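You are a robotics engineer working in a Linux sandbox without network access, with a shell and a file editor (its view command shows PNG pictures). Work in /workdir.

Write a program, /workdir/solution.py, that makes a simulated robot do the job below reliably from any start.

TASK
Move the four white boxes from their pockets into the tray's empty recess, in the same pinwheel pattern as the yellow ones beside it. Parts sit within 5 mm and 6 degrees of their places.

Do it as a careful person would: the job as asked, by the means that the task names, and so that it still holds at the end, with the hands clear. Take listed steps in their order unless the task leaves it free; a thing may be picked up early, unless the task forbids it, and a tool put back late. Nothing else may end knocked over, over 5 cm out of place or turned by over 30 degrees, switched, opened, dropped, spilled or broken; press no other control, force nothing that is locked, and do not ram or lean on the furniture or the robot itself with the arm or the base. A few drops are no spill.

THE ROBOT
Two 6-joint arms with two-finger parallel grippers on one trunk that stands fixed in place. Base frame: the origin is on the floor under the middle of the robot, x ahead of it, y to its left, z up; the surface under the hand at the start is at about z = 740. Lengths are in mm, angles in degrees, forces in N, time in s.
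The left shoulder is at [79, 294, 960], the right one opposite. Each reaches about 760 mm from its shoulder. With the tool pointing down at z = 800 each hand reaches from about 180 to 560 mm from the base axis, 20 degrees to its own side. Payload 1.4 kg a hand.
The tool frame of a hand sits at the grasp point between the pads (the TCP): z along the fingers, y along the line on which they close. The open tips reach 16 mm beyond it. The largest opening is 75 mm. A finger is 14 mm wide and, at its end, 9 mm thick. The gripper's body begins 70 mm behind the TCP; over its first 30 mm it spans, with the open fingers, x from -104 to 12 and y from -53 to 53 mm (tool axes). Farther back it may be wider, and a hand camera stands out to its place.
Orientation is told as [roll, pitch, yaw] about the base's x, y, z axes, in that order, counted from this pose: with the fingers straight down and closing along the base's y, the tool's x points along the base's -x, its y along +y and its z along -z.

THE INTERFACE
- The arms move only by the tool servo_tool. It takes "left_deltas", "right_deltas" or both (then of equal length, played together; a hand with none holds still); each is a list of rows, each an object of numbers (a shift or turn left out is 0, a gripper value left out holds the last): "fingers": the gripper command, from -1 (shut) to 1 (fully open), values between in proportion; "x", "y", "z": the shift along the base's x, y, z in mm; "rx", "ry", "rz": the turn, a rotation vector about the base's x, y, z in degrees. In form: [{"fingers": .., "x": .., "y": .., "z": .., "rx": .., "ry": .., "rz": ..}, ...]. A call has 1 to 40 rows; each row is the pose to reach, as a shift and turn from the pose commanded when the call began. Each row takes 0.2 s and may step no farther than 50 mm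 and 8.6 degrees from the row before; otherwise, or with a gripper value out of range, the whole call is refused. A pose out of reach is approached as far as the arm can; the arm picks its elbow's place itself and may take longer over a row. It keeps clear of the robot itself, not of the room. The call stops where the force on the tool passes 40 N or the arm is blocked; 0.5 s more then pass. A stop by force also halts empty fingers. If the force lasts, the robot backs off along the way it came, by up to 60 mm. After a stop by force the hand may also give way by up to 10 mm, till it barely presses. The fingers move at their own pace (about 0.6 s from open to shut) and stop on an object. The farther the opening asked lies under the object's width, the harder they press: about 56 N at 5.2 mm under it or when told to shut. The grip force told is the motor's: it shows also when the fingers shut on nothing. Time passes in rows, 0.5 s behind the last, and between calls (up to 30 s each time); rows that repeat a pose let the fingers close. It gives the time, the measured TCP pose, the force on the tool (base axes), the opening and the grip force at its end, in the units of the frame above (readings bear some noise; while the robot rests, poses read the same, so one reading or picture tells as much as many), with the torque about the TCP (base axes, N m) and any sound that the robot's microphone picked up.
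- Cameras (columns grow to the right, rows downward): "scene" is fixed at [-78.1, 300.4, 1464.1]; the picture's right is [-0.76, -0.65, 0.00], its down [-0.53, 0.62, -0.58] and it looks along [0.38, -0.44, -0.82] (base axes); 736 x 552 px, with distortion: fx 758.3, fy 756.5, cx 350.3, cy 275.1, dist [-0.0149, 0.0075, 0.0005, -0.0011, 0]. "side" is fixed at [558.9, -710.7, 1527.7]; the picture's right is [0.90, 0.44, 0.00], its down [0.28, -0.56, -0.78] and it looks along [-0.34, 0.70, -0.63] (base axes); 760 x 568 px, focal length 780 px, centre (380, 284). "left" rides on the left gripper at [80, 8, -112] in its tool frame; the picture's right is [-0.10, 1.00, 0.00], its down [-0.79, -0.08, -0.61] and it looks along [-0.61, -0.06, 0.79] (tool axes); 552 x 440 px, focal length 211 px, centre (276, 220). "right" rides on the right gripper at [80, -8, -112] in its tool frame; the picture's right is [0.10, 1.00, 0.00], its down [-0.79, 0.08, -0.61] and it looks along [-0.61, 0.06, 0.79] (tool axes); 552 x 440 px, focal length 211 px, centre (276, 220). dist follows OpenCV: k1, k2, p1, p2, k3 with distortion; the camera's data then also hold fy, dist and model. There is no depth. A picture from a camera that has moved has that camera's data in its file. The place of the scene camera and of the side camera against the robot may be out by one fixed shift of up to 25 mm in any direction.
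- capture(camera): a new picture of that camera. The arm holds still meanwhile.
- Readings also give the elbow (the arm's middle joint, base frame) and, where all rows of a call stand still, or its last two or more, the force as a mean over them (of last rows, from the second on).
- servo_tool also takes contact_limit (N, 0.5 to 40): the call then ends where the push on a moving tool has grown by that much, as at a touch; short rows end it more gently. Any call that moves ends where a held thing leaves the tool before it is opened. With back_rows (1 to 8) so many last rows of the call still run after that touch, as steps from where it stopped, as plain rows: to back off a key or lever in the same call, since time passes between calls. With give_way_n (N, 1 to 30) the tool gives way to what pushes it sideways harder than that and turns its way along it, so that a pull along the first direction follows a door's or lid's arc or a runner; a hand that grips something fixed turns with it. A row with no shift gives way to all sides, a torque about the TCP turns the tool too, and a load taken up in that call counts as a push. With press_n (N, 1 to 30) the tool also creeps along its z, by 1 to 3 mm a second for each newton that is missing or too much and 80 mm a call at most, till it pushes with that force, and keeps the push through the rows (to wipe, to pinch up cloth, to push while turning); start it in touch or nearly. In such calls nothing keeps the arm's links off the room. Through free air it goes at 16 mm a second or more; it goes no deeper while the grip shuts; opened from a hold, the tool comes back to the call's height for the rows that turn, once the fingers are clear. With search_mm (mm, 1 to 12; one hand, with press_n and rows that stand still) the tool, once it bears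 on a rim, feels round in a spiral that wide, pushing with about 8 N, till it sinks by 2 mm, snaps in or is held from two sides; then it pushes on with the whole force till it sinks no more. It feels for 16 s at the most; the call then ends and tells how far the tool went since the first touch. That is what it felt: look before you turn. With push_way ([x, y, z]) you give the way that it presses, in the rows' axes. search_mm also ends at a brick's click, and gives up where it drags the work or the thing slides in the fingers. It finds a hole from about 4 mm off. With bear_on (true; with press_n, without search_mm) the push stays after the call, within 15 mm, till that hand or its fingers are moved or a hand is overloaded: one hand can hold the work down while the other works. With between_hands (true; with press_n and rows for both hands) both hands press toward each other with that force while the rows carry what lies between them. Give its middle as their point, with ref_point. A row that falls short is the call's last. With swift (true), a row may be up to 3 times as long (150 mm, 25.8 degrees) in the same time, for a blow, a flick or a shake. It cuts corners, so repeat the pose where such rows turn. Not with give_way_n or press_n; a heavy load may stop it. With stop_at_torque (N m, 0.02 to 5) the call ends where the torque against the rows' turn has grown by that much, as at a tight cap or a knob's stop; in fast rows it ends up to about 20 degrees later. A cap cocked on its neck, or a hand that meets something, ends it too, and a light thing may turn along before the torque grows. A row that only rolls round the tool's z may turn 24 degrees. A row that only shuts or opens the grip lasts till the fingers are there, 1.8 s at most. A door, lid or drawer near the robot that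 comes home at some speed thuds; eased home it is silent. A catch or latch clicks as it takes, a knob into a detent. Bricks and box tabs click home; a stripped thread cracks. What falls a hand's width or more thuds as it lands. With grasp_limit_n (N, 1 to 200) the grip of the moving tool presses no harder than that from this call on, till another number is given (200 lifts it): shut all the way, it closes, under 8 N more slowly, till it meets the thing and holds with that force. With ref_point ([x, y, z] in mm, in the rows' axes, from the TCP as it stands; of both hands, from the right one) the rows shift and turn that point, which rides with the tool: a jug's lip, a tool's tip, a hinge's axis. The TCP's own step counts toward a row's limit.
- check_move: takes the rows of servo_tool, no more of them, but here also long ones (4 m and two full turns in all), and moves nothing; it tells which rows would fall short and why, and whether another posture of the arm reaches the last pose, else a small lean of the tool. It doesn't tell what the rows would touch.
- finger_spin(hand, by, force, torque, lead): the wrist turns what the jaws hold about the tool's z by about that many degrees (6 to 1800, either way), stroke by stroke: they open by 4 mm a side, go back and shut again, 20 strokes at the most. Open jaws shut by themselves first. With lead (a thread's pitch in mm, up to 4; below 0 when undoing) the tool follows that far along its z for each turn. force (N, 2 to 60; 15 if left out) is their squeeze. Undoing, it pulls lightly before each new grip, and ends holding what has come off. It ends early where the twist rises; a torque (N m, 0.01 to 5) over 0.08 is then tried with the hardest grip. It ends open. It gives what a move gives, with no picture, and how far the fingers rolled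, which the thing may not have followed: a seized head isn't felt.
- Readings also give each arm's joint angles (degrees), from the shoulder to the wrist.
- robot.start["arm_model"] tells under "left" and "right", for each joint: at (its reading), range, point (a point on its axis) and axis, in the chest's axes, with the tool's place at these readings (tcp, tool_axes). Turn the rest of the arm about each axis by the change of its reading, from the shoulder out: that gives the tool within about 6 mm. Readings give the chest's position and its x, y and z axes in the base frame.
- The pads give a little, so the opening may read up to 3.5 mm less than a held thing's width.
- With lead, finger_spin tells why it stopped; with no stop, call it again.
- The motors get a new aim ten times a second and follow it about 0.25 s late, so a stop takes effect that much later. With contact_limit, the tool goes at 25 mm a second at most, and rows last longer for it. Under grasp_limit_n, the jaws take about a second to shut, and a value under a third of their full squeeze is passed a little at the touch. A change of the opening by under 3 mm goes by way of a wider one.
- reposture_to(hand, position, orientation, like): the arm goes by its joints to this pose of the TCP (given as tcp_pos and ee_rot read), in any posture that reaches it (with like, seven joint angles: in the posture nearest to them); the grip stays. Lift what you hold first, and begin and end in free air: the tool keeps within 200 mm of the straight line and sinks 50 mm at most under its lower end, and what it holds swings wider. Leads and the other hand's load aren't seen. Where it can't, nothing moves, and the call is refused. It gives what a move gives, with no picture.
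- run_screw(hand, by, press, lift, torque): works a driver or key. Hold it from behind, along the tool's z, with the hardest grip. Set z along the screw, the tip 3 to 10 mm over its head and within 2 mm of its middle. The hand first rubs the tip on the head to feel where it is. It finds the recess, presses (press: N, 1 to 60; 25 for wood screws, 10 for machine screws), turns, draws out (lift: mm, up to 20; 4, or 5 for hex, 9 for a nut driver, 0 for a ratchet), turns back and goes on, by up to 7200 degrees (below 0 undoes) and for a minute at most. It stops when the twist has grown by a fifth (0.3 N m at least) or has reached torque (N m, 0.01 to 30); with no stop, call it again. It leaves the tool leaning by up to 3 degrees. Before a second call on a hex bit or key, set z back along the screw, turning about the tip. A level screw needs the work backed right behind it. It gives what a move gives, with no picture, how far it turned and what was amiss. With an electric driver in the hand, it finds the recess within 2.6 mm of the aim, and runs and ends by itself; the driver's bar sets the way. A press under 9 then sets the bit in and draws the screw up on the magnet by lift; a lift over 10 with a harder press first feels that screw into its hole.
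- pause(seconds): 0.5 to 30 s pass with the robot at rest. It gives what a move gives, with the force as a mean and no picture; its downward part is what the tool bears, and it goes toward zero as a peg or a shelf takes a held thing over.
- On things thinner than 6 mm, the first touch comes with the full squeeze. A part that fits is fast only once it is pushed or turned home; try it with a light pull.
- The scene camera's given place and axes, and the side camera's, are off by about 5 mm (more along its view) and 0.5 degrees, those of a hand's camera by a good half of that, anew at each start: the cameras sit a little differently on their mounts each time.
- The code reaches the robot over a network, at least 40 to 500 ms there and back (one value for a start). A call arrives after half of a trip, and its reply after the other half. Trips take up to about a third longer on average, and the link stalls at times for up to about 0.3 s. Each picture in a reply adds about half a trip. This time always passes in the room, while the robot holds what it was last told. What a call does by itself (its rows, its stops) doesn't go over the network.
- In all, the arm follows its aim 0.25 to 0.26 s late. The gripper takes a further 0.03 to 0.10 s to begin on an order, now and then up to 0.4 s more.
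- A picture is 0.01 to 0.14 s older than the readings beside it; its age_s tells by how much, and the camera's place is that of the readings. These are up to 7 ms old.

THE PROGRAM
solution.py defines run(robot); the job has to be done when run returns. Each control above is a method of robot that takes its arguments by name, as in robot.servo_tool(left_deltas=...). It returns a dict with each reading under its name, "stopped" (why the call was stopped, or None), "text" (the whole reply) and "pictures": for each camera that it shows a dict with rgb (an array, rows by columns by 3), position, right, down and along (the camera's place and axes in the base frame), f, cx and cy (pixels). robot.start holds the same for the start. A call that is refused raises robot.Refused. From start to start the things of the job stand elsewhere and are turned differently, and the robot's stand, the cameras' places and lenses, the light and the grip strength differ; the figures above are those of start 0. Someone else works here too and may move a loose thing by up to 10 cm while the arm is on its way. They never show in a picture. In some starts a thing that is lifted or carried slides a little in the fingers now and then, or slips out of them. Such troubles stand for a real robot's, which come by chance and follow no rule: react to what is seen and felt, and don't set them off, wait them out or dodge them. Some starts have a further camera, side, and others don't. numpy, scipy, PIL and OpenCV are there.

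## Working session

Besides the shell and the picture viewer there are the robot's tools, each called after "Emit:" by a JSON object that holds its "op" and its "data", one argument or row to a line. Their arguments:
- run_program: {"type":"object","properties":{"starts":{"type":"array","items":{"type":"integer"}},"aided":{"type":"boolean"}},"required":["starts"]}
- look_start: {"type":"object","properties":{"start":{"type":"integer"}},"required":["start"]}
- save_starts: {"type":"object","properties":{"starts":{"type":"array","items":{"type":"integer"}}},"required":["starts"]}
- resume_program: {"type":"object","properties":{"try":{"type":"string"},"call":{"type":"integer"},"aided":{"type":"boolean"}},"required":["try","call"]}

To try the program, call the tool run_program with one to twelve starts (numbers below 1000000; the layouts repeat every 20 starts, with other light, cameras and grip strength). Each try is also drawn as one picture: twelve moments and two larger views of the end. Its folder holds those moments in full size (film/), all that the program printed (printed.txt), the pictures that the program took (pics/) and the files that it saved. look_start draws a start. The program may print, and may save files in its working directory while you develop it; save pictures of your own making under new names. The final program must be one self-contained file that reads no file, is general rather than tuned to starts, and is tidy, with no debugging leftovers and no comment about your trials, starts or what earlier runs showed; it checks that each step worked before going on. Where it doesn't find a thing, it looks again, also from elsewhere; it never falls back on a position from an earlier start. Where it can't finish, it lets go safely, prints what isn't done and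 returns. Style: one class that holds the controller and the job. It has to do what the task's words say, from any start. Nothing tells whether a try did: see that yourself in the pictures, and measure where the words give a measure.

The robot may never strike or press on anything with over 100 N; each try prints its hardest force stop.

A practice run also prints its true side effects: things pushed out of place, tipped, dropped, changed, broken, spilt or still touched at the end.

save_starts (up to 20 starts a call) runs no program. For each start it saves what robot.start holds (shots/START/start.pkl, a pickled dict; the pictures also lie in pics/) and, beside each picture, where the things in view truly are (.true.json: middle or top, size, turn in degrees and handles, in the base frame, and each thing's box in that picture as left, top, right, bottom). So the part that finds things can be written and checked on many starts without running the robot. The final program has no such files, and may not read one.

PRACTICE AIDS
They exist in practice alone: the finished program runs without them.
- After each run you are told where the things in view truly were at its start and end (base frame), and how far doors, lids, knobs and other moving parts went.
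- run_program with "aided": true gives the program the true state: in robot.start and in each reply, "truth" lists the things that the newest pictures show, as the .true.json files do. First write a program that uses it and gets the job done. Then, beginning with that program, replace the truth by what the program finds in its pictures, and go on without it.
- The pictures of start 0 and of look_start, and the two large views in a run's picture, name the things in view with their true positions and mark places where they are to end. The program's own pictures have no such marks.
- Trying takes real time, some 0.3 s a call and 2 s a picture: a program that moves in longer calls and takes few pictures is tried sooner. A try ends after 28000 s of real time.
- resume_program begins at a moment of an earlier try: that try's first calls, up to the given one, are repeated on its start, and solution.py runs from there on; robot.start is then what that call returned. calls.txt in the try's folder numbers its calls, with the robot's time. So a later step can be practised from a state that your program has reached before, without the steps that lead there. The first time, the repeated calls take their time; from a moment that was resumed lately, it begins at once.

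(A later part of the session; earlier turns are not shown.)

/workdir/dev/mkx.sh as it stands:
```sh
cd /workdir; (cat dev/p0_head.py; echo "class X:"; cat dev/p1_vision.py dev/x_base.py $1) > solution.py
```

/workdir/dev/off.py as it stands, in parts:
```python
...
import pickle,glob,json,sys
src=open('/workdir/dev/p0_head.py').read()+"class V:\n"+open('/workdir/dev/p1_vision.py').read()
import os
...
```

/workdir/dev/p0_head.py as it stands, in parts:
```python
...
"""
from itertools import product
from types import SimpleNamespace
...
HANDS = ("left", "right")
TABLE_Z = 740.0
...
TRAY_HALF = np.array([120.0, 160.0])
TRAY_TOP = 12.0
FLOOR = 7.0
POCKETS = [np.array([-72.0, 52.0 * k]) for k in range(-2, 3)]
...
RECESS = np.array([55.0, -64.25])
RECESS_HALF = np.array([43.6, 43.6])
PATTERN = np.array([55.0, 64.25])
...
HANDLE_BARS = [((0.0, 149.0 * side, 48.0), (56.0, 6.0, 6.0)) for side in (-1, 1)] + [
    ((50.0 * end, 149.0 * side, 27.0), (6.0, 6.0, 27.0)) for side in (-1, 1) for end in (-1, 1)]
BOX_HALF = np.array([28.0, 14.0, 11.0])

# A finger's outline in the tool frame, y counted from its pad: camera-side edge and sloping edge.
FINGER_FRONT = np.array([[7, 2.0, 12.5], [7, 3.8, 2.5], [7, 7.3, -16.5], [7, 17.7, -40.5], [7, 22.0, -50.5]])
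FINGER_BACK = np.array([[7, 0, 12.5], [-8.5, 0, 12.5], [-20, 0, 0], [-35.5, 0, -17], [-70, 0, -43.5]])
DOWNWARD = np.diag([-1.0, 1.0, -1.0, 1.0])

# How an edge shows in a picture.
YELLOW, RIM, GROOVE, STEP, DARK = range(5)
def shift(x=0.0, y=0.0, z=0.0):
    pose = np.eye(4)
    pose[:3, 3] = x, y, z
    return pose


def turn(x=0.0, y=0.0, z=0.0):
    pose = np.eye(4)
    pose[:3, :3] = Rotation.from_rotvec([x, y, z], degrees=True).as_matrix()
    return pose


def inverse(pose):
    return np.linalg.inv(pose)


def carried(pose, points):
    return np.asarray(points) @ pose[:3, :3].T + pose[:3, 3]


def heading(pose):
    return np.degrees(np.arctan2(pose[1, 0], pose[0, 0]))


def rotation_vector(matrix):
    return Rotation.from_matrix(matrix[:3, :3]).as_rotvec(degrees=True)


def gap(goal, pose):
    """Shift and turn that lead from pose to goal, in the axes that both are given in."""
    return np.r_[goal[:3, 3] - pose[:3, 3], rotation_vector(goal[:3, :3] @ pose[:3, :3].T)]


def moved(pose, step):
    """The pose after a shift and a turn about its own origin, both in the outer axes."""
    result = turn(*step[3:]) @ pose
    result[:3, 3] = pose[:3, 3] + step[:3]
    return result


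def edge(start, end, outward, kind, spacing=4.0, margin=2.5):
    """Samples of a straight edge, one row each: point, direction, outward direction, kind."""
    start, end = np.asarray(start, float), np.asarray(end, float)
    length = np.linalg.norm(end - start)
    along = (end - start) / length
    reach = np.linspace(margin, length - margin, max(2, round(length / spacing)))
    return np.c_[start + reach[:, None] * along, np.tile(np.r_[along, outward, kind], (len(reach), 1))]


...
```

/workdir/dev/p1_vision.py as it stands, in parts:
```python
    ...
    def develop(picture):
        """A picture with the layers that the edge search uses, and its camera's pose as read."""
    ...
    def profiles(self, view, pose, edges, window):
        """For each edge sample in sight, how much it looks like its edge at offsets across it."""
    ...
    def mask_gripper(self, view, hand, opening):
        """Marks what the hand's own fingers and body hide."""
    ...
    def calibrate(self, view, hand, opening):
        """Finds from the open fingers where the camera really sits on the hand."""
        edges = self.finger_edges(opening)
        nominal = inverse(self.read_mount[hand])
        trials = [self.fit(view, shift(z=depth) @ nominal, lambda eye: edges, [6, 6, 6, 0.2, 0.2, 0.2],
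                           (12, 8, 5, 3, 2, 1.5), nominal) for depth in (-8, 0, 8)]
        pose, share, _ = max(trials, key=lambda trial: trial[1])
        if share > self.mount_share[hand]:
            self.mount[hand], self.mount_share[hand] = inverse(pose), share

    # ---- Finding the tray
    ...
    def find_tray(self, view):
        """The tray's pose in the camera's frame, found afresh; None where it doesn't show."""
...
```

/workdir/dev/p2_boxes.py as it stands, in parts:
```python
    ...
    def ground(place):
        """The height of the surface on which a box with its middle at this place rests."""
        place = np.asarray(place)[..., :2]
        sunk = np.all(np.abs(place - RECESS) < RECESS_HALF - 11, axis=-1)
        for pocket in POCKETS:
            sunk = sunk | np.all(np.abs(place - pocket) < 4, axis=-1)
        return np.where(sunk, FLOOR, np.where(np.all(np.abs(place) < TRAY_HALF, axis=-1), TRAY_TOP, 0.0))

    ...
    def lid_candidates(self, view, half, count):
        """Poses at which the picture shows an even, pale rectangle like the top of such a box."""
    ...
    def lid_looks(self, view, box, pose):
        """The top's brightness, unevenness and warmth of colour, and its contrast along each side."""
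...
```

```bash
cd /workdir/dev; python3 - <<'E'
import pickle,numpy as np,collections
np.set_printoptions(precision=2,suppress=True,linewidth=200)
R=pickle.load(open('t4.pkl','rb'))
c=collections.Counter((r[1],r[2]) for r in R if r[0]); print({k:v for k,v in c.items() if v!=4})
for r in R:
    if (not r[0] and (r[6]>.66 or abs(r[12]).mean()>.36)) or (r[0] and (r[6]<.8 or r[12].mean()<.4 or r[5]>3.3)):
        print(r[0],r[1],r[2],r[3],r[4],r[5],np.array(r[6:12],float),r[12])
E
```

```text
{(4, 'left'): 1, (5, 'left'): 3, (5, 'right'): 3, (6, 'left'): 1, (10, 'left'): 3, (13, 'left'): 2, (18, 'left'): 3}
True 0 left 1 [-72.   0.  18.] 0.1 [ 0.96 70.    1.    0.04  0.02  0.04] [0.04 0.23 0.24 0.98]
True 0 left 5 [-73.  52.  18.] 1.5 [ 0.85 62.    1.1   0.04  0.02  0.04] [ 0.19 -0.33  1.   -0.14]
True 0 left 7 [-72. -52.  18.] 0.2 [ 0.85 62.    0.89  0.04  0.03  0.04] [ 0.16  0.1  -0.13  0.86]
False 0 right 4 [  41. -329.   11.] 178.2 [ 0.53 36.    0.9   0.1   0.01 -0.01] [0.38 0.19 0.63]
False 3 left 9 [ -70. -306.   11.] 202.0 [ 0.76 64.    0.53  0.19  0.06 -0.02] [-0.02 -0.03 -0.48  0.74]
False 4 left 1 [-76. -48.  23.] 5.5 [ 0.94 63.    0.83  0.03  0.1  -0.03] [0.49 0.69 0.82]
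False 4 left 2 [ -75. -100.   23.] 5.4 [ 0.95 88.    0.94  0.03  0.09 -0.03] [0.57 0.36 0.44 0.85]
True 4 right 0 [-73.  48.  23.] 4.0 [ 0.83 77.    0.98  0.02  0.1  -0.02] [0.51 0.59 0.51 0.59]
False 5 left 7 [-103. -118.   23.] 54.5 [ 0.45 42.    0.67  0.02  0.04  0.01] [ 1.32  0.02 -0.02  0.68]
True 5 right 0 [-76.  50.  23.] 4.3 [ 0.9  84.    0.96  0.02  0.03  0.01] [0.77 0.53 0.48 0.56]
True 5 right 1 [-76.  -1.  23.] 4.5 [ 0.84 78.    0.86  0.04  0.03  0.01] [0.78 0.45 0.42 0.62]
True 5 right 2 [-126. -168.   11.] 4.9 [ 1.   93.    1.18  0.05  0.03  0.01] [0.52 1.15 0.63 0.52]
False 5 right 3 [-77. -53.  23.] 5.2 [ 0.94 60.    0.82  0.04  0.04  0.01] [0.7  0.43 0.66]
False 6 left 1 [-75. -48.  23.] 5.2 [ 0.92 86.    0.93  0.06  0.09 -0.  ] [0.46 0.38 0.39 0.8 ]
False 8 left 9 [-206.  -10.   11.] 67.9 [ 0.57 48.    1.24  0.11  0.05  0.  ] [0.01 0.04 0.19 1.25]
False 8 right 6 [  39. -282.   11.] 210.0 [ 0.68 63.    0.97  0.1   0.01  0.04] [-0.04 -0.02  0.61  0.26]
False 9 left 8 [-203.    4.   11.] 93.4 [ 0.31 23.    1.24  0.06 -0.02  0.02] [0.02 0.07 0.16 1.2 ]
False 9 right 8 [ -80. -110.   23.] 58.3 [ 0.76 71.    0.69  0.09  0.03  0.01] [-0.28 -0.38 -0.22 -0.15]
True 10 left 0 [ -75. -101.   23.] 3.9 [ 0.8  74.    1.27  0.02  0.02 -0.02] [0.5  0.01 0.88 0.52]
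True 10 left 1 [-74. -50.  23.] 3.5 [ 0.77 72.    1.11  0.03  0.03 -0.02] [ 0.44 -0.01  0.88  0.92]
True 10 right 1 [-75. -53.  23.] 3.6 [ 0.87 81.    1.16  0.02  0.05 -0.01] [0.82 0.7  0.67 1.08]
True 11 left 3 [-74.   3.  23.] 4.0 [ 0.89 83.    0.87  0.03  0.07 -0.01] [0.67 0.28 0.45 0.94]
False 11 left 5 [ -70. -306.   11.] 201.5 [ 0.71 55.    0.55  0.16  0.02  0.02] [-0.02 -0.02 -0.45  1.05]
False 11 right 4 [ -83. -281.   11.] 177.3 [ 0.67 51.    0.83  0.14  0.02  0.03] [-0.04  0.5   0.41]
True 12 left 1 [-145.  -45.   11.] 0.8 [ 0.8  74.    0.83  0.05  0.02  0.05] [0.97 0.87 0.75 0.83]
False 14 right 7 [ -84. -281.   11.] 177.2 [ 0.62 58.    0.98  0.24 -0.03  0.03] [-0.04 -0.    0.74  0.72]
True 15 left 1 [-74. -49.  23.] 3.7 [ 0.88 82.    0.97  0.04  0.04  0.01] [0.64 0.51 0.96 0.75]
True 15 left 3 [ -74. -100.   23.] 4.5 [ 0.88 82.    0.94  0.04  0.04  0.01] [0.37 0.4  0.28 0.61]
False 16 right 4 [-80.  77.  23.] 26.0 [ 0.69 64.    0.55  0.08 -0.    0.01] [-0.16 -0.28 -0.71  0.37]
True 17 left 0 [-73.   0.  18.] 1.1 [ 0.78 68.    0.94  0.03  0.06  0.01] [0.44 0.46 0.6  0.88]
False 17 left 10 [-95.   2.  23.] 22.9 [ 0.62 58.    0.95  0.14  0.06  0.01] [0.89 0.03 0.61 0.88]
True 17 right 0 [ -75. -104.   23.] 3.5 [ 0.93 70.    1.28  0.01  0.05  0.02] [0.75 0.57 0.46 0.97]
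True 17 right 3 [-75.  -1.  23.] 3.1 [ 0.77 72.    0.97  0.03  0.07  0.02] [0.63 0.64 0.62 0.81]
True 19 left 1 [-155.  -64.   11.] 1.3 [ 0.8  74.    1.11  0.04  0.08  0.  ] [0.55 0.78 0.83 0.43]
True 19 right 3 [-155.  -63.   11.] 0.6 [ 0.71 66.    1.18  0.04  0.08  0.02] [0.57 0.87 0.97 0.52]
```

```bash
cd /workdir/dev; python3 - <<'E'
s=open('p0_head.py').read()
s=s.replace("from itertools import product","from itertools import permutations, product")
s=s.replace('''DOWNWARD = np.diag''','''FINGER_END = 16.0
GRIP_DEPTH = 13.0
DOWNWARD = np.diag''')
s=s.replace('''BOX_HALF = np.array([28.0, 14.0, 11.0])
''','''BOX_HALF = np.array([28.0, 14.0, 11.0])
SLOT_OFFSET = np.array([14.25, 28.75])
''')
s=s.replace('''# How an edge shows''','''ELBOW_LEAST = 38.0
JOINT_MARGIN = 7.0
PARKING = {"left": (270.0, 350.0, 980.0), "right": (270.0, -350.0, 980.0)}
OUTLOOKS = [(-100, -40), (-100, -150), (-90, 90), (-10, -70), (0, -210), (0, 130), (-170, -60), (70, -100)]

# How an edge shows''')
s=s.replace('''def edge(start''','''def between(start, goal, part):
    """A tool pose part of the way to goal; the hand turns the way that keeps it facing ahead."""
    bearings = [heading(pose @ turn(z=90)) - 90 for pose in (start @ DOWNWARD, goal @ DOWNWARD)]
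    first, last = (np.array(bearings) + 180) % 360 - 180
    rest = gap(turn(z=-last) @ goal, turn(z=-first) @ start)[3:]
    pose = turn(z=first + part * (last - first)) @ turn(*rest * part) @ turn(z=-first) @ start
    pose[:3, 3] = start[:3, 3] + part * (goal[:3, 3] - start[:3, 3])
    return pose


def corners(half):
    return np.array(list(product((-1, 1), repeat=3))) * half


def edge(start''')
s+='''class Setback(Exception):
    """A step did not work out; the job goes on from a fresh look."""


'''
open('p0_head.py','w').write(s)
E
cat > p0_init.py <<'E'
class PinwheelPacker:
    def __init__(self, robot):
        self.robot = robot
        self.state = dict(robot.start)
        self.arms = {hand: self.arm_model(hand) for hand in HANDS}
        self.read_mount = {hand: inverse(self.read(hand)) @ self.develop(robot.start["pictures"][hand]).read
                           for hand in HANDS}
        self.mount = dict(self.read_mount)
        self.mount_fits = {hand: [] for hand in HANDS}
        self.error = {hand: np.zeros(6) for hand in HANDS}
        self.hand = None
        self.tray = None
        self.slots = []
        self.boxes = []
        self.held = None
        self.grip = None
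        self.strain = np.zeros(3)

E
cat > p3_arm.py <<'E'
    # ---- Reach and clearance

    def arm_model(self, hand):
        model = self.state["arm_model"][hand]
        chest = shift(*self.state["chest position"])
        chest[:3, :3] = np.transpose(self.state["chest axes"])
        tool = shift(*model["tcp"])
        tool[:3, :3] = Rotation.from_matrix(np.transpose(model["tool_axes"])).as_matrix()
        real = np.any(model["axis"], axis=1)
        at, limits, axes, points = (np.array(model[key], float)[real] for key in ("at", "range", "axis", "point"))
        limits += [JOINT_MARGIN, -JOINT_MARGIN]
        limits[2, 0] = ELBOW_LEAST
        return SimpleNamespace(at=at, limits=limits, axes=axes @ chest[:3, :3].T, points=carried(chest, points),
                               tool=chest @ tool)

    def reach(self, hand, poses):
        """For tool poses in the tray frame: the degrees left to the nearest joint limit, or -1."""
        arm = self.arms[hand]
        goals = np.array([moved(self.tray @ pose, -self.error[hand]) for pose in poses])
        angles = np.tile(arm.at, (len(goals), 1))
        weight = np.array([1, 1, 1, 4, 4, 4.0])
        for _ in range(30):
            chain, axes, points = np.tile(np.eye(4), (len(goals), 1, 1)), [], []
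            for axis, point, change in zip(arm.axes, arm.points, (angles - arm.at).T):
                axes.append(chain[:, :3, :3] @ axis)
                points.append(chain[:, :3, :3] @ point + chain[:, :3, 3])
                link = np.tile(np.eye(4), (len(goals), 1, 1))
                link[:, :3, :3] = Rotation.from_rotvec(np.outer(change, axis), degrees=True).as_matrix()
                link[:, :3, 3] = point - link[:, :3, :3] @ point
                chain = chain @ link
            tool = chain @ arm.tool
            twist = Rotation.from_matrix(goals[:, :3, :3] @ tool[:, :3, :3].transpose(0, 2, 1))
            miss = np.c_[goals[:, :3, 3] - tool[:, :3, 3], twist.as_rotvec(degrees=True)] * weight
            slope = np.stack([np.c_[np.radians(np.cross(axis, tool[:, :3, 3] - point)), axis] * weight
                              for axis, point in zip(axes, points)], axis=1)
            step = np.linalg.solve(slope @ slope.transpose(0, 2, 1) + 0.05 * np.eye(6), slope @ miss[..., None])
            angles = np.clip(angles + np.clip(step[..., 0], -15, 15), *arm.limits.T)
        spare = np.minimum(angles - arm.limits[:, 0], arm.limits[:, 1] - angles).min(1)
        return np.where(np.linalg.norm(miss, axis=1) < 0.5, spare, -1.0)

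    def hand_points(self, hand, opening):
        """Points all over the fingers, the gripper's body and the camera, in the tool frame."""
        points = []
        for z in (FINGER_END, 12, 9, 6, 3, 0, -5, -12, -20, -30, -42):
            back = np.interp(-z, -FINGER_BACK[1:, 2], FINGER_BACK[1:, 0])
            thickness = max(9.0, np.interp(-z, -FINGER_FRONT[:, 2], FINGER_FRONT[:, 1]))
            points += product(np.linspace(back, 7, 5),
                              np.outer((-1, 1), (opening / 2, opening / 2 + thickness)).ravel(), [z])
        points += product(np.linspace(-104, 12, 12), np.linspace(-58, 58, 12), [-52])
        points += list(self.mount[hand][:3, 3] + corners(np.full(3, 17.0)))
        return np.array(points)

    def clearance(self, poses, points, solids):
        """For each pose, the least distance from the points that ride with it to the solids."""
        poses = np.array(poses)
        cloud = points @ poses[:, :3, :3].transpose(0, 2, 1) + poses[:, None, :3, 3]
        least = cloud[..., 2].min(1)
        for pose, half in solids:
            beyond = np.abs(carried(inverse(pose), cloud)) - half
            distance = np.linalg.norm(np.maximum(beyond, 0), axis=2) + np.minimum(beyond.max(2), 0)
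            least = np.minimum(least, distance.min(1))
        return least

    # ---- Moving

    def read(self, hand):
        """The tool's pose in the base frame, as the motors tell it."""
        pose = shift(*self.state[f"{hand}_tcp_pos"])
        pose[:3, :3] = Rotation.from_euler("xyz", self.state[f"{hand}_ee_rot"], degrees=True).as_matrix()
        return pose @ DOWNWARD

    def tool(self):
        """The working tool's pose in the tray frame: its reading, corrected by the last picture."""
        return inverse(self.tray) @ moved(self.read(self.hand), self.error[self.hand])

    def opening(self):
        return self.state[f"{self.hand}_opening"]

    def rows(self, start, poses):
        """Rows that lead through poses, as shifts and turns from start, all in the tray frame."""
        steps = [gap(self.tray @ pose, self.tray @ start) for pose in poses]
        return [dict(zip(("x", "y", "z", "rx", "ry", "rz"), map(float, step))) for step in steps]

    def servo(self, rows, **options):
        """Plays rows with the working hand. A stop, or a box that has gone, is a setback."""
        before = self.read(self.hand)
        reply = self.robot.servo_tool(**{f"{self.hand}_deltas": rows}, **options)
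        self.state.update(reply)
        asked = np.array([rows[-1].get(axis, 0.0) for axis in "xyz"])
        self.strain += (asked - gap(self.read(self.hand), before)[:3]) @ self.tray[:3, :3]
        if self.held is not None:
            self.held.pose = self.tool() @ self.grip
            if self.opening() < self.held.width - 6:
                self.boxes.remove(self.held)
                self.held = None
                raise Setback("the box slipped out of the fingers")
        if reply["stopped"]:
            raise Setback(f"the arm stopped: {reply['stopped']}")

    @staticmethod
    def path(start, goals, pace):
        """Poses from start through the goals, at most pace millimetres apart."""
        poses = []
        for goal in goals:
            swing = 2 * np.linalg.norm(gap(between(start, goal, 0.5), start)[3:])
            count = int(np.ceil(max(np.linalg.norm(gap(goal, start)[:3]) / pace, swing / 6.5, 1e-3)))
            poses += [between(start, goal, (k + 1) / count) for k in range(count)]
            start = goal
        return poses

    def move(self, *goals, pace=6.0):
        """Moves through tool poses in the tray frame and comes to rest at the last."""
        start = self.tool()
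        poses = self.path(start, goals, pace)
        poses.append(poses[-1])
        for first in range(0, len(poses), 38):
            part = poses[first:first + 38]
            self.servo(self.rows(start, part))
            start = part[-1]

    def nudge(self, x=0.0, y=0.0, z=0.0, pace=6.0):
        self.move(shift(x, y, z) @ self.tool(), pace=pace)

    def set_fingers(self, opening):
        if abs(opening - self.opening()) > 1.5:
            self.servo([{"fingers": float(np.clip(2 * opening / 75 - 1, -1, 1))}] * 3)

    def route(self, start, goal):
        """Waypoints that lead to goal as low as is safe, over all that stands on the table."""
        points = self.hand_points(self.hand, self.opening())
        if self.held is not None:
            points = np.vstack([points, carried(self.grip, corners(self.held.half))])
        solids = self.solids(without=self.held) + [(np.eye(4), np.array([2000, 2000, 33.0]))]
        for height in np.arange(0, 200, 8.0) + min(start[2, 3], goal[2, 3]):
            ends = [shift(z=max(0.0, height - pose[2, 3])) @ pose for pose in (start, goal)]
            if self.clearance(ends[:1] + self.path(ends[0], ends[1:], 10), points, solids).min() > 13:
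                break
        return ends + [goal]

    def travel(self, goal):
        self.move(*self.route(self.tool(), goal), pace=25.0)

    def engage(self, hand):
        """Makes this the working hand, with the other one out of its way."""
        if hand != self.hand:
            self.hand = HANDS[1 - HANDS.index(hand)]
            self.park()
            self.hand = hand

    def park(self):
        goal = inverse(self.tray) @ shift(*PARKING[self.hand]) @ DOWNWARD
        if np.linalg.norm(gap(goal, self.tool())[:3]) > 40:
            self.travel(goal)

E
cat > p4_look.py <<'E'
    # ---- Looking

    def look(self):
        """Takes a picture with the working hand, and learns from it where that hand really is."""
        hand = self.hand
        view = self.prepare(self.robot.capture(camera=hand)["pictures"][hand], hand)
        read = view.read @ inverse(self.read_mount[hand])
        expected = inverse(moved(read, self.error[hand]) @ self.mount[hand]) @ self.tray
        view.tray, share, count = self.fit_tray(view, expected, 24)
        if share < 0.5 or count < 30:
            found = self.find_tray(view)
            view.tray = expected if found is None else found
            if np.linalg.norm(gap(inverse(view.tray), inverse(expected))[:3]) > 35:
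                self.settle_tray(view, hand)
                self.boxes = [box for box in self.boxes if box is self.held or self.ground(box.pose[:3, 3])]
        self.error[hand] = gap(self.tray @ inverse(self.mount[hand] @ view.tray), read)
        return view

    def prepare(self, picture, hand):
        view = self.develop(picture)
        opening = self.state[f"{hand}_opening"]
        if opening > 70:
            self.calibrate(view, hand, opening)
        self.mask_gripper(view, hand, opening)
        return view

    def settle_tray(self, view, hand):
        """Takes the tray's place in the base frame from a picture in which it was found."""
        read = view.read @ inverse(self.read_mount[hand])
        tray = moved(read, self.error[hand]) @ self.mount[hand] @ view.tray
        self.tray = shift(*tray[:2, 3], TABLE_Z) @ turn(z=heading(tray))

    def locate_tray(self):
        """Finds the tray in the hands' first pictures, else in new ones from other places."""
        self.tray = shift(400, 0, TABLE_Z)
        for place in (None, (300, 130), (360, 260), (330, 20)):
            for hand, side in zip(HANDS, (1, -1)):
                if place is None:
                    picture = self.state["pictures"][hand]
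                else:
                    self.engage(hand)
                    self.travel(inverse(self.tray) @ shift(place[0], place[1] * side, 950) @ DOWNWARD)
                    picture = self.robot.capture(camera=hand)["pictures"][hand]
                view = self.prepare(picture, hand)
                view.tray = self.find_tray(view)
                if view.tray is not None:
                    self.settle_tray(view, hand)
                    return
        raise Setback("the tray is nowhere to be seen")

    def learn_pattern(self, view):
        """Reads from the seams between the yellow boxes which way their pinwheel turns."""
        top = FLOOR + 2 * BOX_HALF[2]
        strength = {}
        for side in (1, -1):
            seams = []
            for angle in range(0, 360, 90):
                ends = carried(shift(*PATTERN, top) @ turn(z=angle), [[14.3, 17 * side, 0], [14.3, 41 * side, 0]])
                seams.append(edge(*ends, turn(z=angle)[:3, 0], GROOVE, 2))
            found = self.profiles(view, view.tray, np.vstack(seams), 1.5)
            strength[side] = 0.0 if found is None else found.response.max(1).clip(0).sum()
        side = max(strength, key=strength.get)
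        if strength[side] > 1.0 + 2 * strength[-side]:
            place = shift(*SLOT_OFFSET * [-1, side], FLOOR + BOX_HALF[2])
            self.slots = [SimpleNamespace(pose=shift(*RECESS) @ turn(z=angle * side) @ place,
                                          inward=np.array([1, -side]))
                          for angle in (90, 0, 270, 180)]

    def occupant(self, slot):
        """The box that sits flat in the recess at this slot, if there is one."""
        for box in self.boxes:
            offset = inverse(slot.pose) @ box.pose
            if (box is not self.held and np.linalg.norm(offset[:2, 3]) < 4.5 and abs(offset[1, 0]) < 0.09
                    and np.array_equal(box.half, BOX_HALF) and carried(box.pose, corners(box.half))[:, 2].max() < 32.3):
                return box
        return None

    def is_box(self, view, box, pose, share, count):
        looks = self.lid_looks(view, box, pose)
        return (looks is not None and share > 0.68 and count > 40 and looks.rough < 0.13
                and looks.light > 90 and np.abs(looks.contrast).mean() > 0.2)

    def spot_boxes(self, view):
        """Adds the white boxes that the picture shows and that are not known yet."""
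        pockets = [shift(*pocket, FLOOR + BOX_HALF[2]) for pocket in POCKETS]
        for guesses in (lambda: pockets, lambda: self.lid_candidates(view, BOX_HALF, 10)):
            for guess in guesses() if len(self.boxes) < 4 else []:
                box = SimpleNamespace(pose=guess, half=BOX_HALF, key=object())
                pose, share, count = self.fit_box(view, box, [3, 3, 1, 1, 1, 4], (3, 2, 1.5))
                apart = self.clearance([pose], np.linspace(-1, 1, 5)[:, None] * [22, 0, 0], self.solids())[0] > 8
                if apart and len(self.boxes) < 4 and self.is_box(view, box, pose, share, count):
                    box.pose = pose
                    self.boxes.append(box)

    def outlook(self, x, y):
        """Brings a hand over this place, high enough to see a good part of the table."""
        poses = [shift(x - back, y, 170) @ turn(y=-lean) @ DOWNWARD
                 for back, lean in ((0, 0), (0, 10), (30, 10), (30, 20), (70, 20), (110, 20))]
        nearer = HANDS[int(carried(self.tray, [x, y, 0])[1] < 0)]
        for hand in (self.hand or nearer, nearer):
            for pose, spare in zip(poses, self.reach(hand, poses)):
                if spare > 0:
                    self.engage(hand)
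                    self.set_fingers(75)
                    self.travel(pose)
                    return True
        return False

    def survey(self):
        """Looks around until the pattern is known and all four boxes are accounted for."""
        for x, y in OUTLOOKS:
            if self.slots and len(self.boxes) == 4:
                return
            if self.outlook(x, y):
                view = self.look()
                self.spot_boxes(view)
                if not self.slots:
                    self.learn_pattern(view)

E
cat > p5_job.py <<'E'
    # ---- Planning

    def grips(self):
        """Ways to hold a box, each with the tool's pose in the box's frame and what it costs."""
        outline = np.vstack([np.linspace(start, end, 40) for start, end in (
            ([7, 0, -20], [7, 0, FINGER_END]), ([-8, 0, FINGER_END], FINGER_BACK[1]), FINGER_BACK[1:3])])
        result = []
        for lean in range(0, 45, 5):
            leaning = turn(y=-lean) @ DOWNWARD
            x, _, z = carried(leaning, outline).T
            touching = x[z < z.min() + GRIP_DEPTH]
            seat = shift(-(touching.min() + touching.max()) / 2, 0, BOX_HALF[2] - GRIP_DEPTH - z.min()) @ leaning
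            for angle in range(0, 360, 90):
                lengthwise = angle % 180 > 0
                for offset in (0,) if lengthwise else (0, -8, 8, -14.3, 14.3):
                    result.append(SimpleNamespace(
                        pose=turn(z=angle) @ shift(x=offset) @ seat, width=56.0 if lengthwise else 28.0,
                        cost=0.06 * abs(lean - 15) + 0.04 * abs(offset)))
        return result

    def grip_costs(self, hand, grips, box_pose, solids, play, lift):
        """What each grip costs at a box in this pose, by the room around the hand and the reach."""
        poses = np.array([box_pose @ grip.pose for grip in grips])
        room = np.zeros(len(grips))
        for width in (28.0, 56.0):
            chosen = np.array([grip.width == width for grip in grips])
            room[chosen] = self.clearance(poses[chosen], self.hand_points(hand, width + play), solids)
        spare = np.minimum(self.reach(hand, poses), self.reach(hand, shift(z=lift) @ poses))
        cost = 1.2 * np.maximum(0, 6 - room) ** 2 / 4 + 0.004 * np.maximum(0, 25 - spare) ** 2
        return np.where((room > 1.5) & (spare > 0), cost, np.inf)

    def plan(self):
        """The next move: a hand, a box, a slot and a grip, such that the later ones stay easy."""
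        grips = self.grips()
        plate = [(shift(z=TRAY_TOP / 2 - 2), np.r_[TRAY_HALF, TRAY_TOP / 2])]
        slots = [slot for slot in self.slots if self.occupant(slot) is None]
        placed = [self.occupant(slot) for slot in self.slots]
        boxes = [box for box in self.boxes if box not in placed]
        fixed = self.solids()[:1 + len(HANDLE_BARS)] + plate + [(box.pose, box.half) for box in placed if box]
        choices = {}
        for hand in HANDS:
            base = np.array([grip.cost for grip in grips]) + (0 if hand == self.hand else 0.5)
            put = [self.grip_costs(hand, grips, slot.pose, fixed + [(s.pose, BOX_HALF) for s in slots[:k]], 10, 40)
                   for k, slot in enumerate(slots)]
            for (b, box), flip in product(enumerate(boxes), (0, 180)):
                take = self.grip_costs(hand, grips, self.levelled(box.pose) @ turn(z=flip),
                                       self.solids(without=box) + plate, 17, 40)
                for k in range(len(slots)):
                    costs = base + take + put[k]
                    choices.setdefault((k, b), []).extend(
                        SimpleNamespace(cost=costs[g], hand=hand, box=box, slot=slots[k], flip=flip, grip=grips[g])
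                        for g in np.nonzero(np.isfinite(costs))[0])
        least = {key: min([option.cost for option in options], default=100.0) for key, options in choices.items()}
        orders = sorted(permutations(range(len(boxes))), key=lambda order: sum(least[k, b] for k, b in enumerate(order)))
        for order in orders:
            for option in sorted(choices[0, order[0]], key=lambda option: option.cost):
                return option
        raise Setback("no way to take a box to the next slot")

    @staticmethod
    def levelled(pose):
        return shift(*pose[:3, 3]) @ turn(z=heading(pose))

    # ---- Picking

    def aim(self, box, grip, height, tolerance, tries):
        """Brings the open hand to this height over its grip, by what the camera sees of the box."""
        for attempt in range(tries + 1):
            view = self.look()
            pose, share, count = self.fit_box(view, box, [4, 4, 1, 1.5, 1.5, 5], (5, 3, 2, 1.5))
            if share < 0.55 or count < 25:
                self.boxes.remove(box)
                raise Setback("the box is not where it was")
            box.pose = pose
            goal = shift(z=height) @ self.levelled(pose) @ grip
            miss = gap(goal, self.tool())
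            if np.all(np.abs(miss) < tolerance) or attempt == tries:
                return miss
            self.move(goal)

    def pick(self, option):
        box, grip = option.box, option.grip
        box.pose = box.pose @ turn(z=option.flip)
        self.engage(option.hand)
        self.travel(shift(z=38) @ self.levelled(box.pose) @ grip.pose)
        self.look()
        self.set_fingers(min(75, grip.width + 17))
        self.aim(box, grip.pose, GRIP_DEPTH + 7, [2.5, 2.5, 6, 2, 2, 2], 3)
        miss = self.aim(box, grip.pose, 0, [1.5, 1.5, 1.5, 1.5, 1.5, 1.5], 5)
        if np.abs(miss).max() > 3.5:
            raise Setback("the fingers did not get down beside the box")
        self.set_fingers(0)
        if abs(self.opening() - grip.width + 1) > 3.5:
            self.set_fingers(min(75, grip.width + 17))
            raise Setback("the fingers did not close on the box")
        view = self.look()
        box.pose = self.fit_box(view, box, [2, 2, 0.5, 1, 1, 2], (3, 2, 1.5))[0]
        box.width = grip.width
        self.held, self.grip = box, inverse(self.tool()) @ box.pose
        self.nudge(z=20)

    # ---- Placing

    def watch_held(self):
        """Looks, and gives the held box's pose in the tray frame."""
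        view = self.look()
        box, guess = self.held, self.tool() @ self.grip
        lengthwise = box.width > 40
        spread = [0.5, 1.5, 1.0, 2.0, 0.5, 0.5] if lengthwise else [1.5, 0.5, 1.0, 0.5, 2.0, 0.5]
        box.pose, share, count = self.fit_box(view, box, spread, (3, 2, 1.5), guess)
        self.grip = inverse(self.tool()) @ box.pose
        return box.pose

    def put(self, goal):
        """Moves the held box to a pose in the tray frame."""
        self.move(goal @ inverse(self.grip))

    def free_travel(self, slot):
        """How far the box may lie inward of its place, along and across, before it meets a neighbour."""
        result = np.full(2, np.inf)
        for other in self.slots:
            box = self.occupant(other)
            if box is not None:
                points = carried(inverse(slot.pose) @ box.pose, corners(box.half))[:, :2] * slot.inward
                apart = points.min(0) - BOX_HALF[:2]
                if apart.min() < -10:
                    result[apart.argmax()] = min(result[apart.argmax()], apart.max())
        return result

    def rim_margin(self, pose):
        """How far the box's foot stays inside the recess's rim."""
        foot = carried(pose, corners(BOX_HALF)[::2])
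        return (RECESS_HALF - np.abs(foot[:, :2] - RECESS)).min()

    def place(self, slot):
        """Lowers the box just outside its neighbours, slides it up to them and sets it down."""
        def at(inward, height):
            return slot.pose @ shift(*inward * slot.inward, height)

        def measured():
            pose = self.watch_held()
            offset = inverse(slot.pose) @ pose
            return offset[:2, 3] * slot.inward, offset[2, 3], np.abs(rotation_vector(offset)).max()

        free = self.free_travel(slot)
        beside = np.isfinite(free)
        outside = np.where(beside, free - 3.5, 2.5)
        self.travel(at(outside, 38) @ inverse(self.grip))
        for _ in range(3):
            for _ in range(6):
                inward, height, twist = measured()
                if np.abs(inward - outside).max() < 1.6 and twist < 1.3 and height < 32:
                    break
                self.put(at(outside, 28))
            self.strain[:] = 0
            self.put(at(outside, 11))
            for _ in range(7):
                inward, height, twist = measured()
                if height > 19 or (self.rim_margin(self.held.pose) > 1.7 and twist < 1.5):
                    break
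                self.put(at(np.full(2, 2.5), min(height, 11)))
            if height < 19:
                for _ in range(3):
                    self.put(at(np.maximum(inward, 2.0), -1.5))
                    inward, height, twist = measured()
                    if height < 1.5:
                        return self.release()
            self.put(at(outside, 28))
        raise Setback("the box does not go into its place")

    def release(self):
        """Takes the strain out of the arm, lets go and rises clear of the boxes."""
        self.nudge(*np.clip(-self.strain[:2], -6, 6))
        box, self.held = self.held, None
        self.set_fingers(box.width + 10)
        self.nudge(z=30)
        view = self.look()
        box.pose = self.fit_box(view, box, [2, 2, 1.5, 3, 3, 3], (3, 2, 1.5))[0]

    # ---- The job

    def run(self):
        self.locate_tray()
        self.engage(HANDS[int(carried(self.tray, [*RECESS, 0])[1] < -30)])
        for _ in range(12):
            try:
                self.survey()
                if all(self.occupant(slot) for slot in self.slots):
                    break
                option = self.plan()
                self.pick(option)
                self.place(option.slot)
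            except Setback as setback:
                print(setback)
                if self.held is not None:
                    break
        self.park()


E
cat > p6_tail.py <<'E'
def run(robot):
    PinwheelPacker(robot).run()
E
cat > dbg.py <<'E'
import pickle, time, traceback
class Rec:
    def __init__(s,r,log): s._r=r; s._log=log; s.start=r.start; s.Refused=r.Refused; log.append(('start',{},dict(r.start)))
    def __getattr__(s,n):
        f=getattr(s._r,n)
        def g(**kw):
            r=f(**kw); s._log.append((n,kw,dict(r))); return r
        return g
class Dbg(PinwheelPacker):
    def __init__(s,robot):
        s.log=[]; s.out=open('trace.txt','w'); s.ind=0; super().__init__(Rec(robot,s.log))
    def p(s,*a):
        with np.printoptions(precision=1,suppress=True,linewidth=200,floatmode='fixed'): print(f'{len(s.log)-1:3d}',*a,file=s.out,flush=True)
    def ps(s,T): return np.r_[T[:3,3],rotation_vector(turn(z=-heading(T))@T)[:2],heading(T)]
    def servo(s,rows,**o):
        try: super().servo(rows,**o)
        finally:
            r=s.log[-1][2]; h=s.hand
            s.p('  mv',h[0],len(rows),np.array([rows[-1].get(k,0) for k in ('x','y','z','rx','ry','rz')]),'->',s.ps(s.tool()@DOWNWARD),'F',np.array(r[h+'_contact_force']),'op',r[h+'_opening'],r['stopped'] or '','t',r['clock'])
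    def fit_tray(s,*a):
        r=super().fit_tray(*a); s.ft=r[1:]; return r
    def look(s):
        v=super().look(); s.log[-1][2]['dbg']=dict(tray=v.tray,mount=s.mount[s.hand],hand=s.hand,opening=s.opening(),boxes=[(b.pose.copy(),b.half,b is s.held) for b in s.boxes],base=s.tray)
        s.p('  look',f'{s.ft[0]:.2f}',s.ft[1],'tool',s.ps(s.tool()@DOWNWARD),'err',s.error[s.hand]); return v
    def fit_box(s,view,box,*a,**k):
        r=super().fit_box(view,box,*a,**k); s.log[-1][2].setdefault('fits',[]).append((r,box.half,box is s.held))
        if any(box is b for b in s.boxes):
            tr=s.log[-1][2].get('truth'); e=''
            if tr:
                t0=[t for t in s.robot.start['truth'] if t['name']=='pallet tray'][0]['centre']; W=[(np.array(t['centre'])-[t0[0],t0[1],740],t) for t in tr if t['name']=='pallet box']
                if W: w,t=min(W,key=lambda w:np.linalg.norm(w[0]-r[0][:3,3])); e=f"true {w.astype(int)} {t['yaw']} {t['tilt']}"
            s.p('    box' if box is not s.held else '    held',s.ps(r[0]),f'{r[1]:.2f}',r[2],e)
        return r
def _wrap(name):
    def f(s,*a,**k):
        s.p(name.upper()); t=time.process_time(); r=getattr(PinwheelPacker,name)(s,*a,**k)
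        if name=='survey': s.p(' boxes',*[s.ps(b.pose) for b in s.boxes],'mount',*[gap(s.mount[h],s.read_mount[h])[:3] for h in HANDS])
        if name=='plan' and r: s.p(' plan',r.hand,'box',s.ps(r.box.pose),'slot',s.ps(r.slot.pose),'grip',s.ps(r.grip.pose@DOWNWARD),r.grip.width,round(r.cost,1),f'{time.process_time()-t:.1f}s')
        return r
    setattr(Dbg,name,f)
for n in ('survey','plan','pick','place','release','inspect','set_aside','give_up','recover'):
    if hasattr(PinwheelPacker,n): _wrap(n)
def run(robot):
    d=Dbg(robot)
    try: d.run()
    except Exception: traceback.print_exc(); d.p(traceback.format_exc())
    finally: pickle.dump(d.log,open('log.pkl','wb'))
E
python3 - <<'E'
s=open('/workdir/dev/p1_vision.py').read()
s=s.replace('''        if share > self.mount_share[hand]:
            self.mount[hand], self.mount_share[hand] = inverse(pose), share
''','''        fits = self.mount_fits[hand]
        fits.append((share, gap(inverse(pose), self.read_mount[hand])))
        best = max(share for share, _ in fits)
        self.mount[hand] = moved(self.read_mount[hand],
                                 np.median([step for share, step in fits if share > 0.85 * best], axis=0))
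''')
open('/workdir/dev/p1_vision.py','w').write(s)
E
cat > mk.sh <<'E'
cd /workdir/dev; cat p0_head.py p0_init.py p1_vision.py p2_boxes.py p3_arm.py p4_look.py p5_job.py > core.py
if [ "$1" = final ]; then cat core.py p6_tail.py > ../solution.py; else cat core.py dbg.py > ../solution.py; fi
python3 -m py_compile ../solution.py
E
sh mk.sh
cat > t5.py <<'E'
import pickle,glob,json,time,sys
from core import *
np.set_printoptions(precision=1,suppress=True,linewidth=200)
def ps(T): return np.r_[T[:3,3],rotation_vector(turn(z=-heading(T))@T)[:2],heading(T)]
def setup(s):
    st=pickle.load(open(f'/workdir/shots/{s}/start.pkl','rb'))
    th=[t for f in glob.glob(f'/workdir/shots/{s}/pics/*.true.json') for t in json.load(open(f))['things']]
    tr=np.array([t for t in th if t['name']=='pallet tray'][0]['centre']); tr[2]=740
    W=np.unique([np.r_[np.array(t['centre'])-tr,t['yaw']+90] for t in th if t['name']=='pallet box' and not(t['centre'][0]>tr[0] and t['centre'][1]>tr[1])],axis=0)
    P=PinwheelPacker(SimpleNamespace(start=st)); P.tray=shift(*tr)
    P.boxes=[SimpleNamespace(pose=shift(*w[:3])@turn(z=w[3]),half=BOX_HALF,key=object()) for w in W]
    side=1; place=shift(*SLOT_OFFSET*[-1,side],18)
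    P.slots=[SimpleNamespace(pose=shift(*RECESS)@turn(z=a*side)@place,inward=np.array([1,-side])) for a in (90,0,270,180)]
    P.hand=HANDS[int(tr[1]-64<-30)]
    return P,tr
if __name__=='__main__':
  for s in map(int,sys.argv[1:]):
    P,tr=setup(s); print('==',s,tr)
    for k in range(4):
        t=time.time()
        try: o=P.plan()
        except Setback as e: print(e); break
        g=ps(o.grip.pose@DOWNWARD); a=ps(o.box.pose@turn(z=o.flip)@o.grip.pose@DOWNWARD); b=ps(o.slot.pose@o.grip.pose@DOWNWARD)
        print(f'  {o.hand:5s} box {o.box.pose[:2,3]} w{o.grip.width:.0f} lean {-g[4]:.0f} yaw {a[5]:.0f}->{b[5]:.0f} cost {o.cost:.1f} {time.time()-t:.1f}s')
        o.box.pose=o.slot.pose; P.hand=o.hand
E
sed -i 's/boxes = \[box for box in self.boxes if box not in placed\]/boxes = [box for box in self.boxes if all(box is not other for other in placed)]/' p5_job.py; sh mk.sh; python3 t5.py 0 2 6 7 12 13 16
```

```text
== 0 [377. 110. 740.]
  left  box [ -80. -198.] w56 lean 15 yaw -116->-0 cost 0.0 8.5s
  left  box [-72. -52.] w56 lean 15 yaw -90->-90 cost 0.0 6.4s
  left  box [-72.  52.] w56 lean 15 yaw -90->-0 cost 0.0 4.1s
  left  box [-72.   0.] w28 lean 20 yaw -0->-0 cost 1.6 2.1s
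== 2 [377.  60. 740.]
  left  box [-158.  -24.] w28 lean 15 yaw -87->-90 cost 0.0 7.0s
  left  box [-72.   0.] w56 lean 15 yaw -90->-90 cost 0.0 5.5s
  left  box [-72.  52.] w56 lean 15 yaw -90->-0 cost 0.0 3.6s
  left  box [ -99. -208.] w28 lean 20 yaw -116->-0 cost 1.6 1.6s
== 6 [527. -40. 740.]
  right box [-143.  -81.] w56 lean 20 yaw -1->-0 cost 0.3 7.2s
  right box [-72. -52.] w28 lean 30 yaw 0->0 cost 2.6 5.2s
  right box [-72.  52.] w56 lean 35 yaw 90->-0 cost 1.3 3.7s
  right box [-72.   0.] w28 lean 25 yaw -0->-0 cost 2.0 1.9s
== 7 [377. -40. 740.]
  right box [-120. -203.] w28 lean 15 yaw -30->90 cost 0.5 7.2s
  right box [-140.    5.] w56 lean 15 yaw -4->90 cost 0.0 5.5s
  right box [-72. -52.] w56 lean 15 yaw 90->-0 cost 0.0 3.5s
  right box [-72.  52.] w28 lean 20 yaw -0->-0 cost 1.6 1.9s
== 12 [477. 110. 740.]
  left  box [-148. -128.] w56 lean 20 yaw -6->-0 cost 0.3 8.6s
  left  box [-72.   0.] w56 lean 20 yaw -90->-90 cost 0.5 6.3s
  left  box [-146.  -45.] w56 lean 30 yaw -21->-0 cost 0.9 4.2s
  left  box [-72.  52.] w28 lean 25 yaw -0->-0 cost 2.2 2.1s
== 13 [477. -40. 740.]
  right box [-72. -52.] w28 lean 15 yaw 0->90 cost 0.0 6.9s
  right box [-72.   0.] w56 lean 20 yaw 90->90 cost 0.5 4.7s
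  right box [-72.  52.] w56 lean 25 yaw 90->-0 cost 0.6 3.5s
  right box [ -41. -207.] w28 lean 20 yaw 61->-0 cost 1.6 1.8s
== 16 [427. 110. 740.]
  left  box [-126. -186.] w56 lean 15 yaw -128->-0 cost 0.0 6.4s
  left  box [-154. -111.] w56 lean 15 yaw 9->-90 cost 0.0 4.9s
  left  box [-72.   0.] w56 lean 15 yaw -90->-0 cost 0.1 3.6s
  left  box [-72.  52.] w28 lean 20 yaw -0->-0 cost 1.6 1.7s
```

```bash
cd /workdir/dev; ls -la; cat mk.sh; wc -l p*.py dbg.py
```

```text
total 304
drwxr-xr-x 2 agent agent  4096 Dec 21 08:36 .
drwxr-xr-x 8 agent agent  4096 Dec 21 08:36 ..
-rw-r--r-- 1 agent agent  1503 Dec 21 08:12 base.py
-rw-r--r-- 1 agent agent   848 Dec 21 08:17 cal1.py
-rw-r--r-- 1 agent agent  1886 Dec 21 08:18 cal2.pkl
-rw-r--r-- 1 agent agent  4952 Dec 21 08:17 cal2.py
-rw-r--r-- 1 agent agent  2331 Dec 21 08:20 cal3.py
-rw-r--r-- 1 agent agent   864 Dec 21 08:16 chk.py
-rw-r--r-- 1 agent agent 49261 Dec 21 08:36 core.py
-rw-r--r-- 1 agent agent  2953 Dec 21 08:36 dbg.py
-rw-r--r-- 1 agent agent   937 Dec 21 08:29 kin.py
-rw-r--r-- 1 agent agent   258 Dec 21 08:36 mk.sh
-rw-r--r-- 1 agent agent   104 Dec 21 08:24 mkx.sh
-rw-r--r-- 1 agent agent  1158 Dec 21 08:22 off.py
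-rw-r--r-- 1 agent agent  4487 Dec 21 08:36 p0_head.py
-rw-r--r-- 1 agent agent   681 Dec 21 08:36 p0_init.py
-rw-r--r-- 1 agent agent 15305 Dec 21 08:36 p1_vision.py
-rw-r--r-- 1 agent agent  5205 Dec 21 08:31 p2_boxes.py
-rw-r--r-- 1 agent agent  7946 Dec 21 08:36 p3_arm.py
-rw-r--r-- 1 agent agent  6116 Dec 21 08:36 p4_look.py
-rw-r--r-- 1 agent agent  9521 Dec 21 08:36 p5_job.py
-rw-r--r-- 1 agent agent    48 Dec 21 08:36 p6_tail.py
-rw-r--r-- 1 agent agent   475 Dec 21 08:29 plot.py
-rw-r--r-- 1 agent agent   836 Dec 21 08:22 t1.py
-rw-r--r-- 1 agent agent  1295 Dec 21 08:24 t2.py
-rw-r--r-- 1 agent agent   795 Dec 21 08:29 t3.py
-rw-r--r-- 1 agent agent 97550 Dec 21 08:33 t4.pkl
-rw-r--r-- 1 agent agent  1847 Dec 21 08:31 t4.py
-rw-r--r-- 1 agent agent  1570 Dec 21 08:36 t5.py
-rw-r--r-- 1 agent agent   829 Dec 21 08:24 x2.py
-rw-r--r-- 1 agent agent  2419 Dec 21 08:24 x_base.py
cd /workdir/dev; cat p0_head.py p0_init.py p1_vision.py p2_boxes.py p3_arm.py p4_look.py p5_job.py > core.py
if [ "$1" = final ]; then cat core.py p6_tail.py > ../solution.py; else cat core.py dbg.py > ../solution.py; fi
python3 -m py_compile ../solution.py
  123 p0_head.py
   18 p0_init.py
  265 p1_vision.py
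   82 p2_boxes.py
  154 p3_arm.py
  119 p4_look.py
  199 p5_job.py
    2 p6_tail.py
    6 plot.py
   47 dbg.py
 1015 total
```

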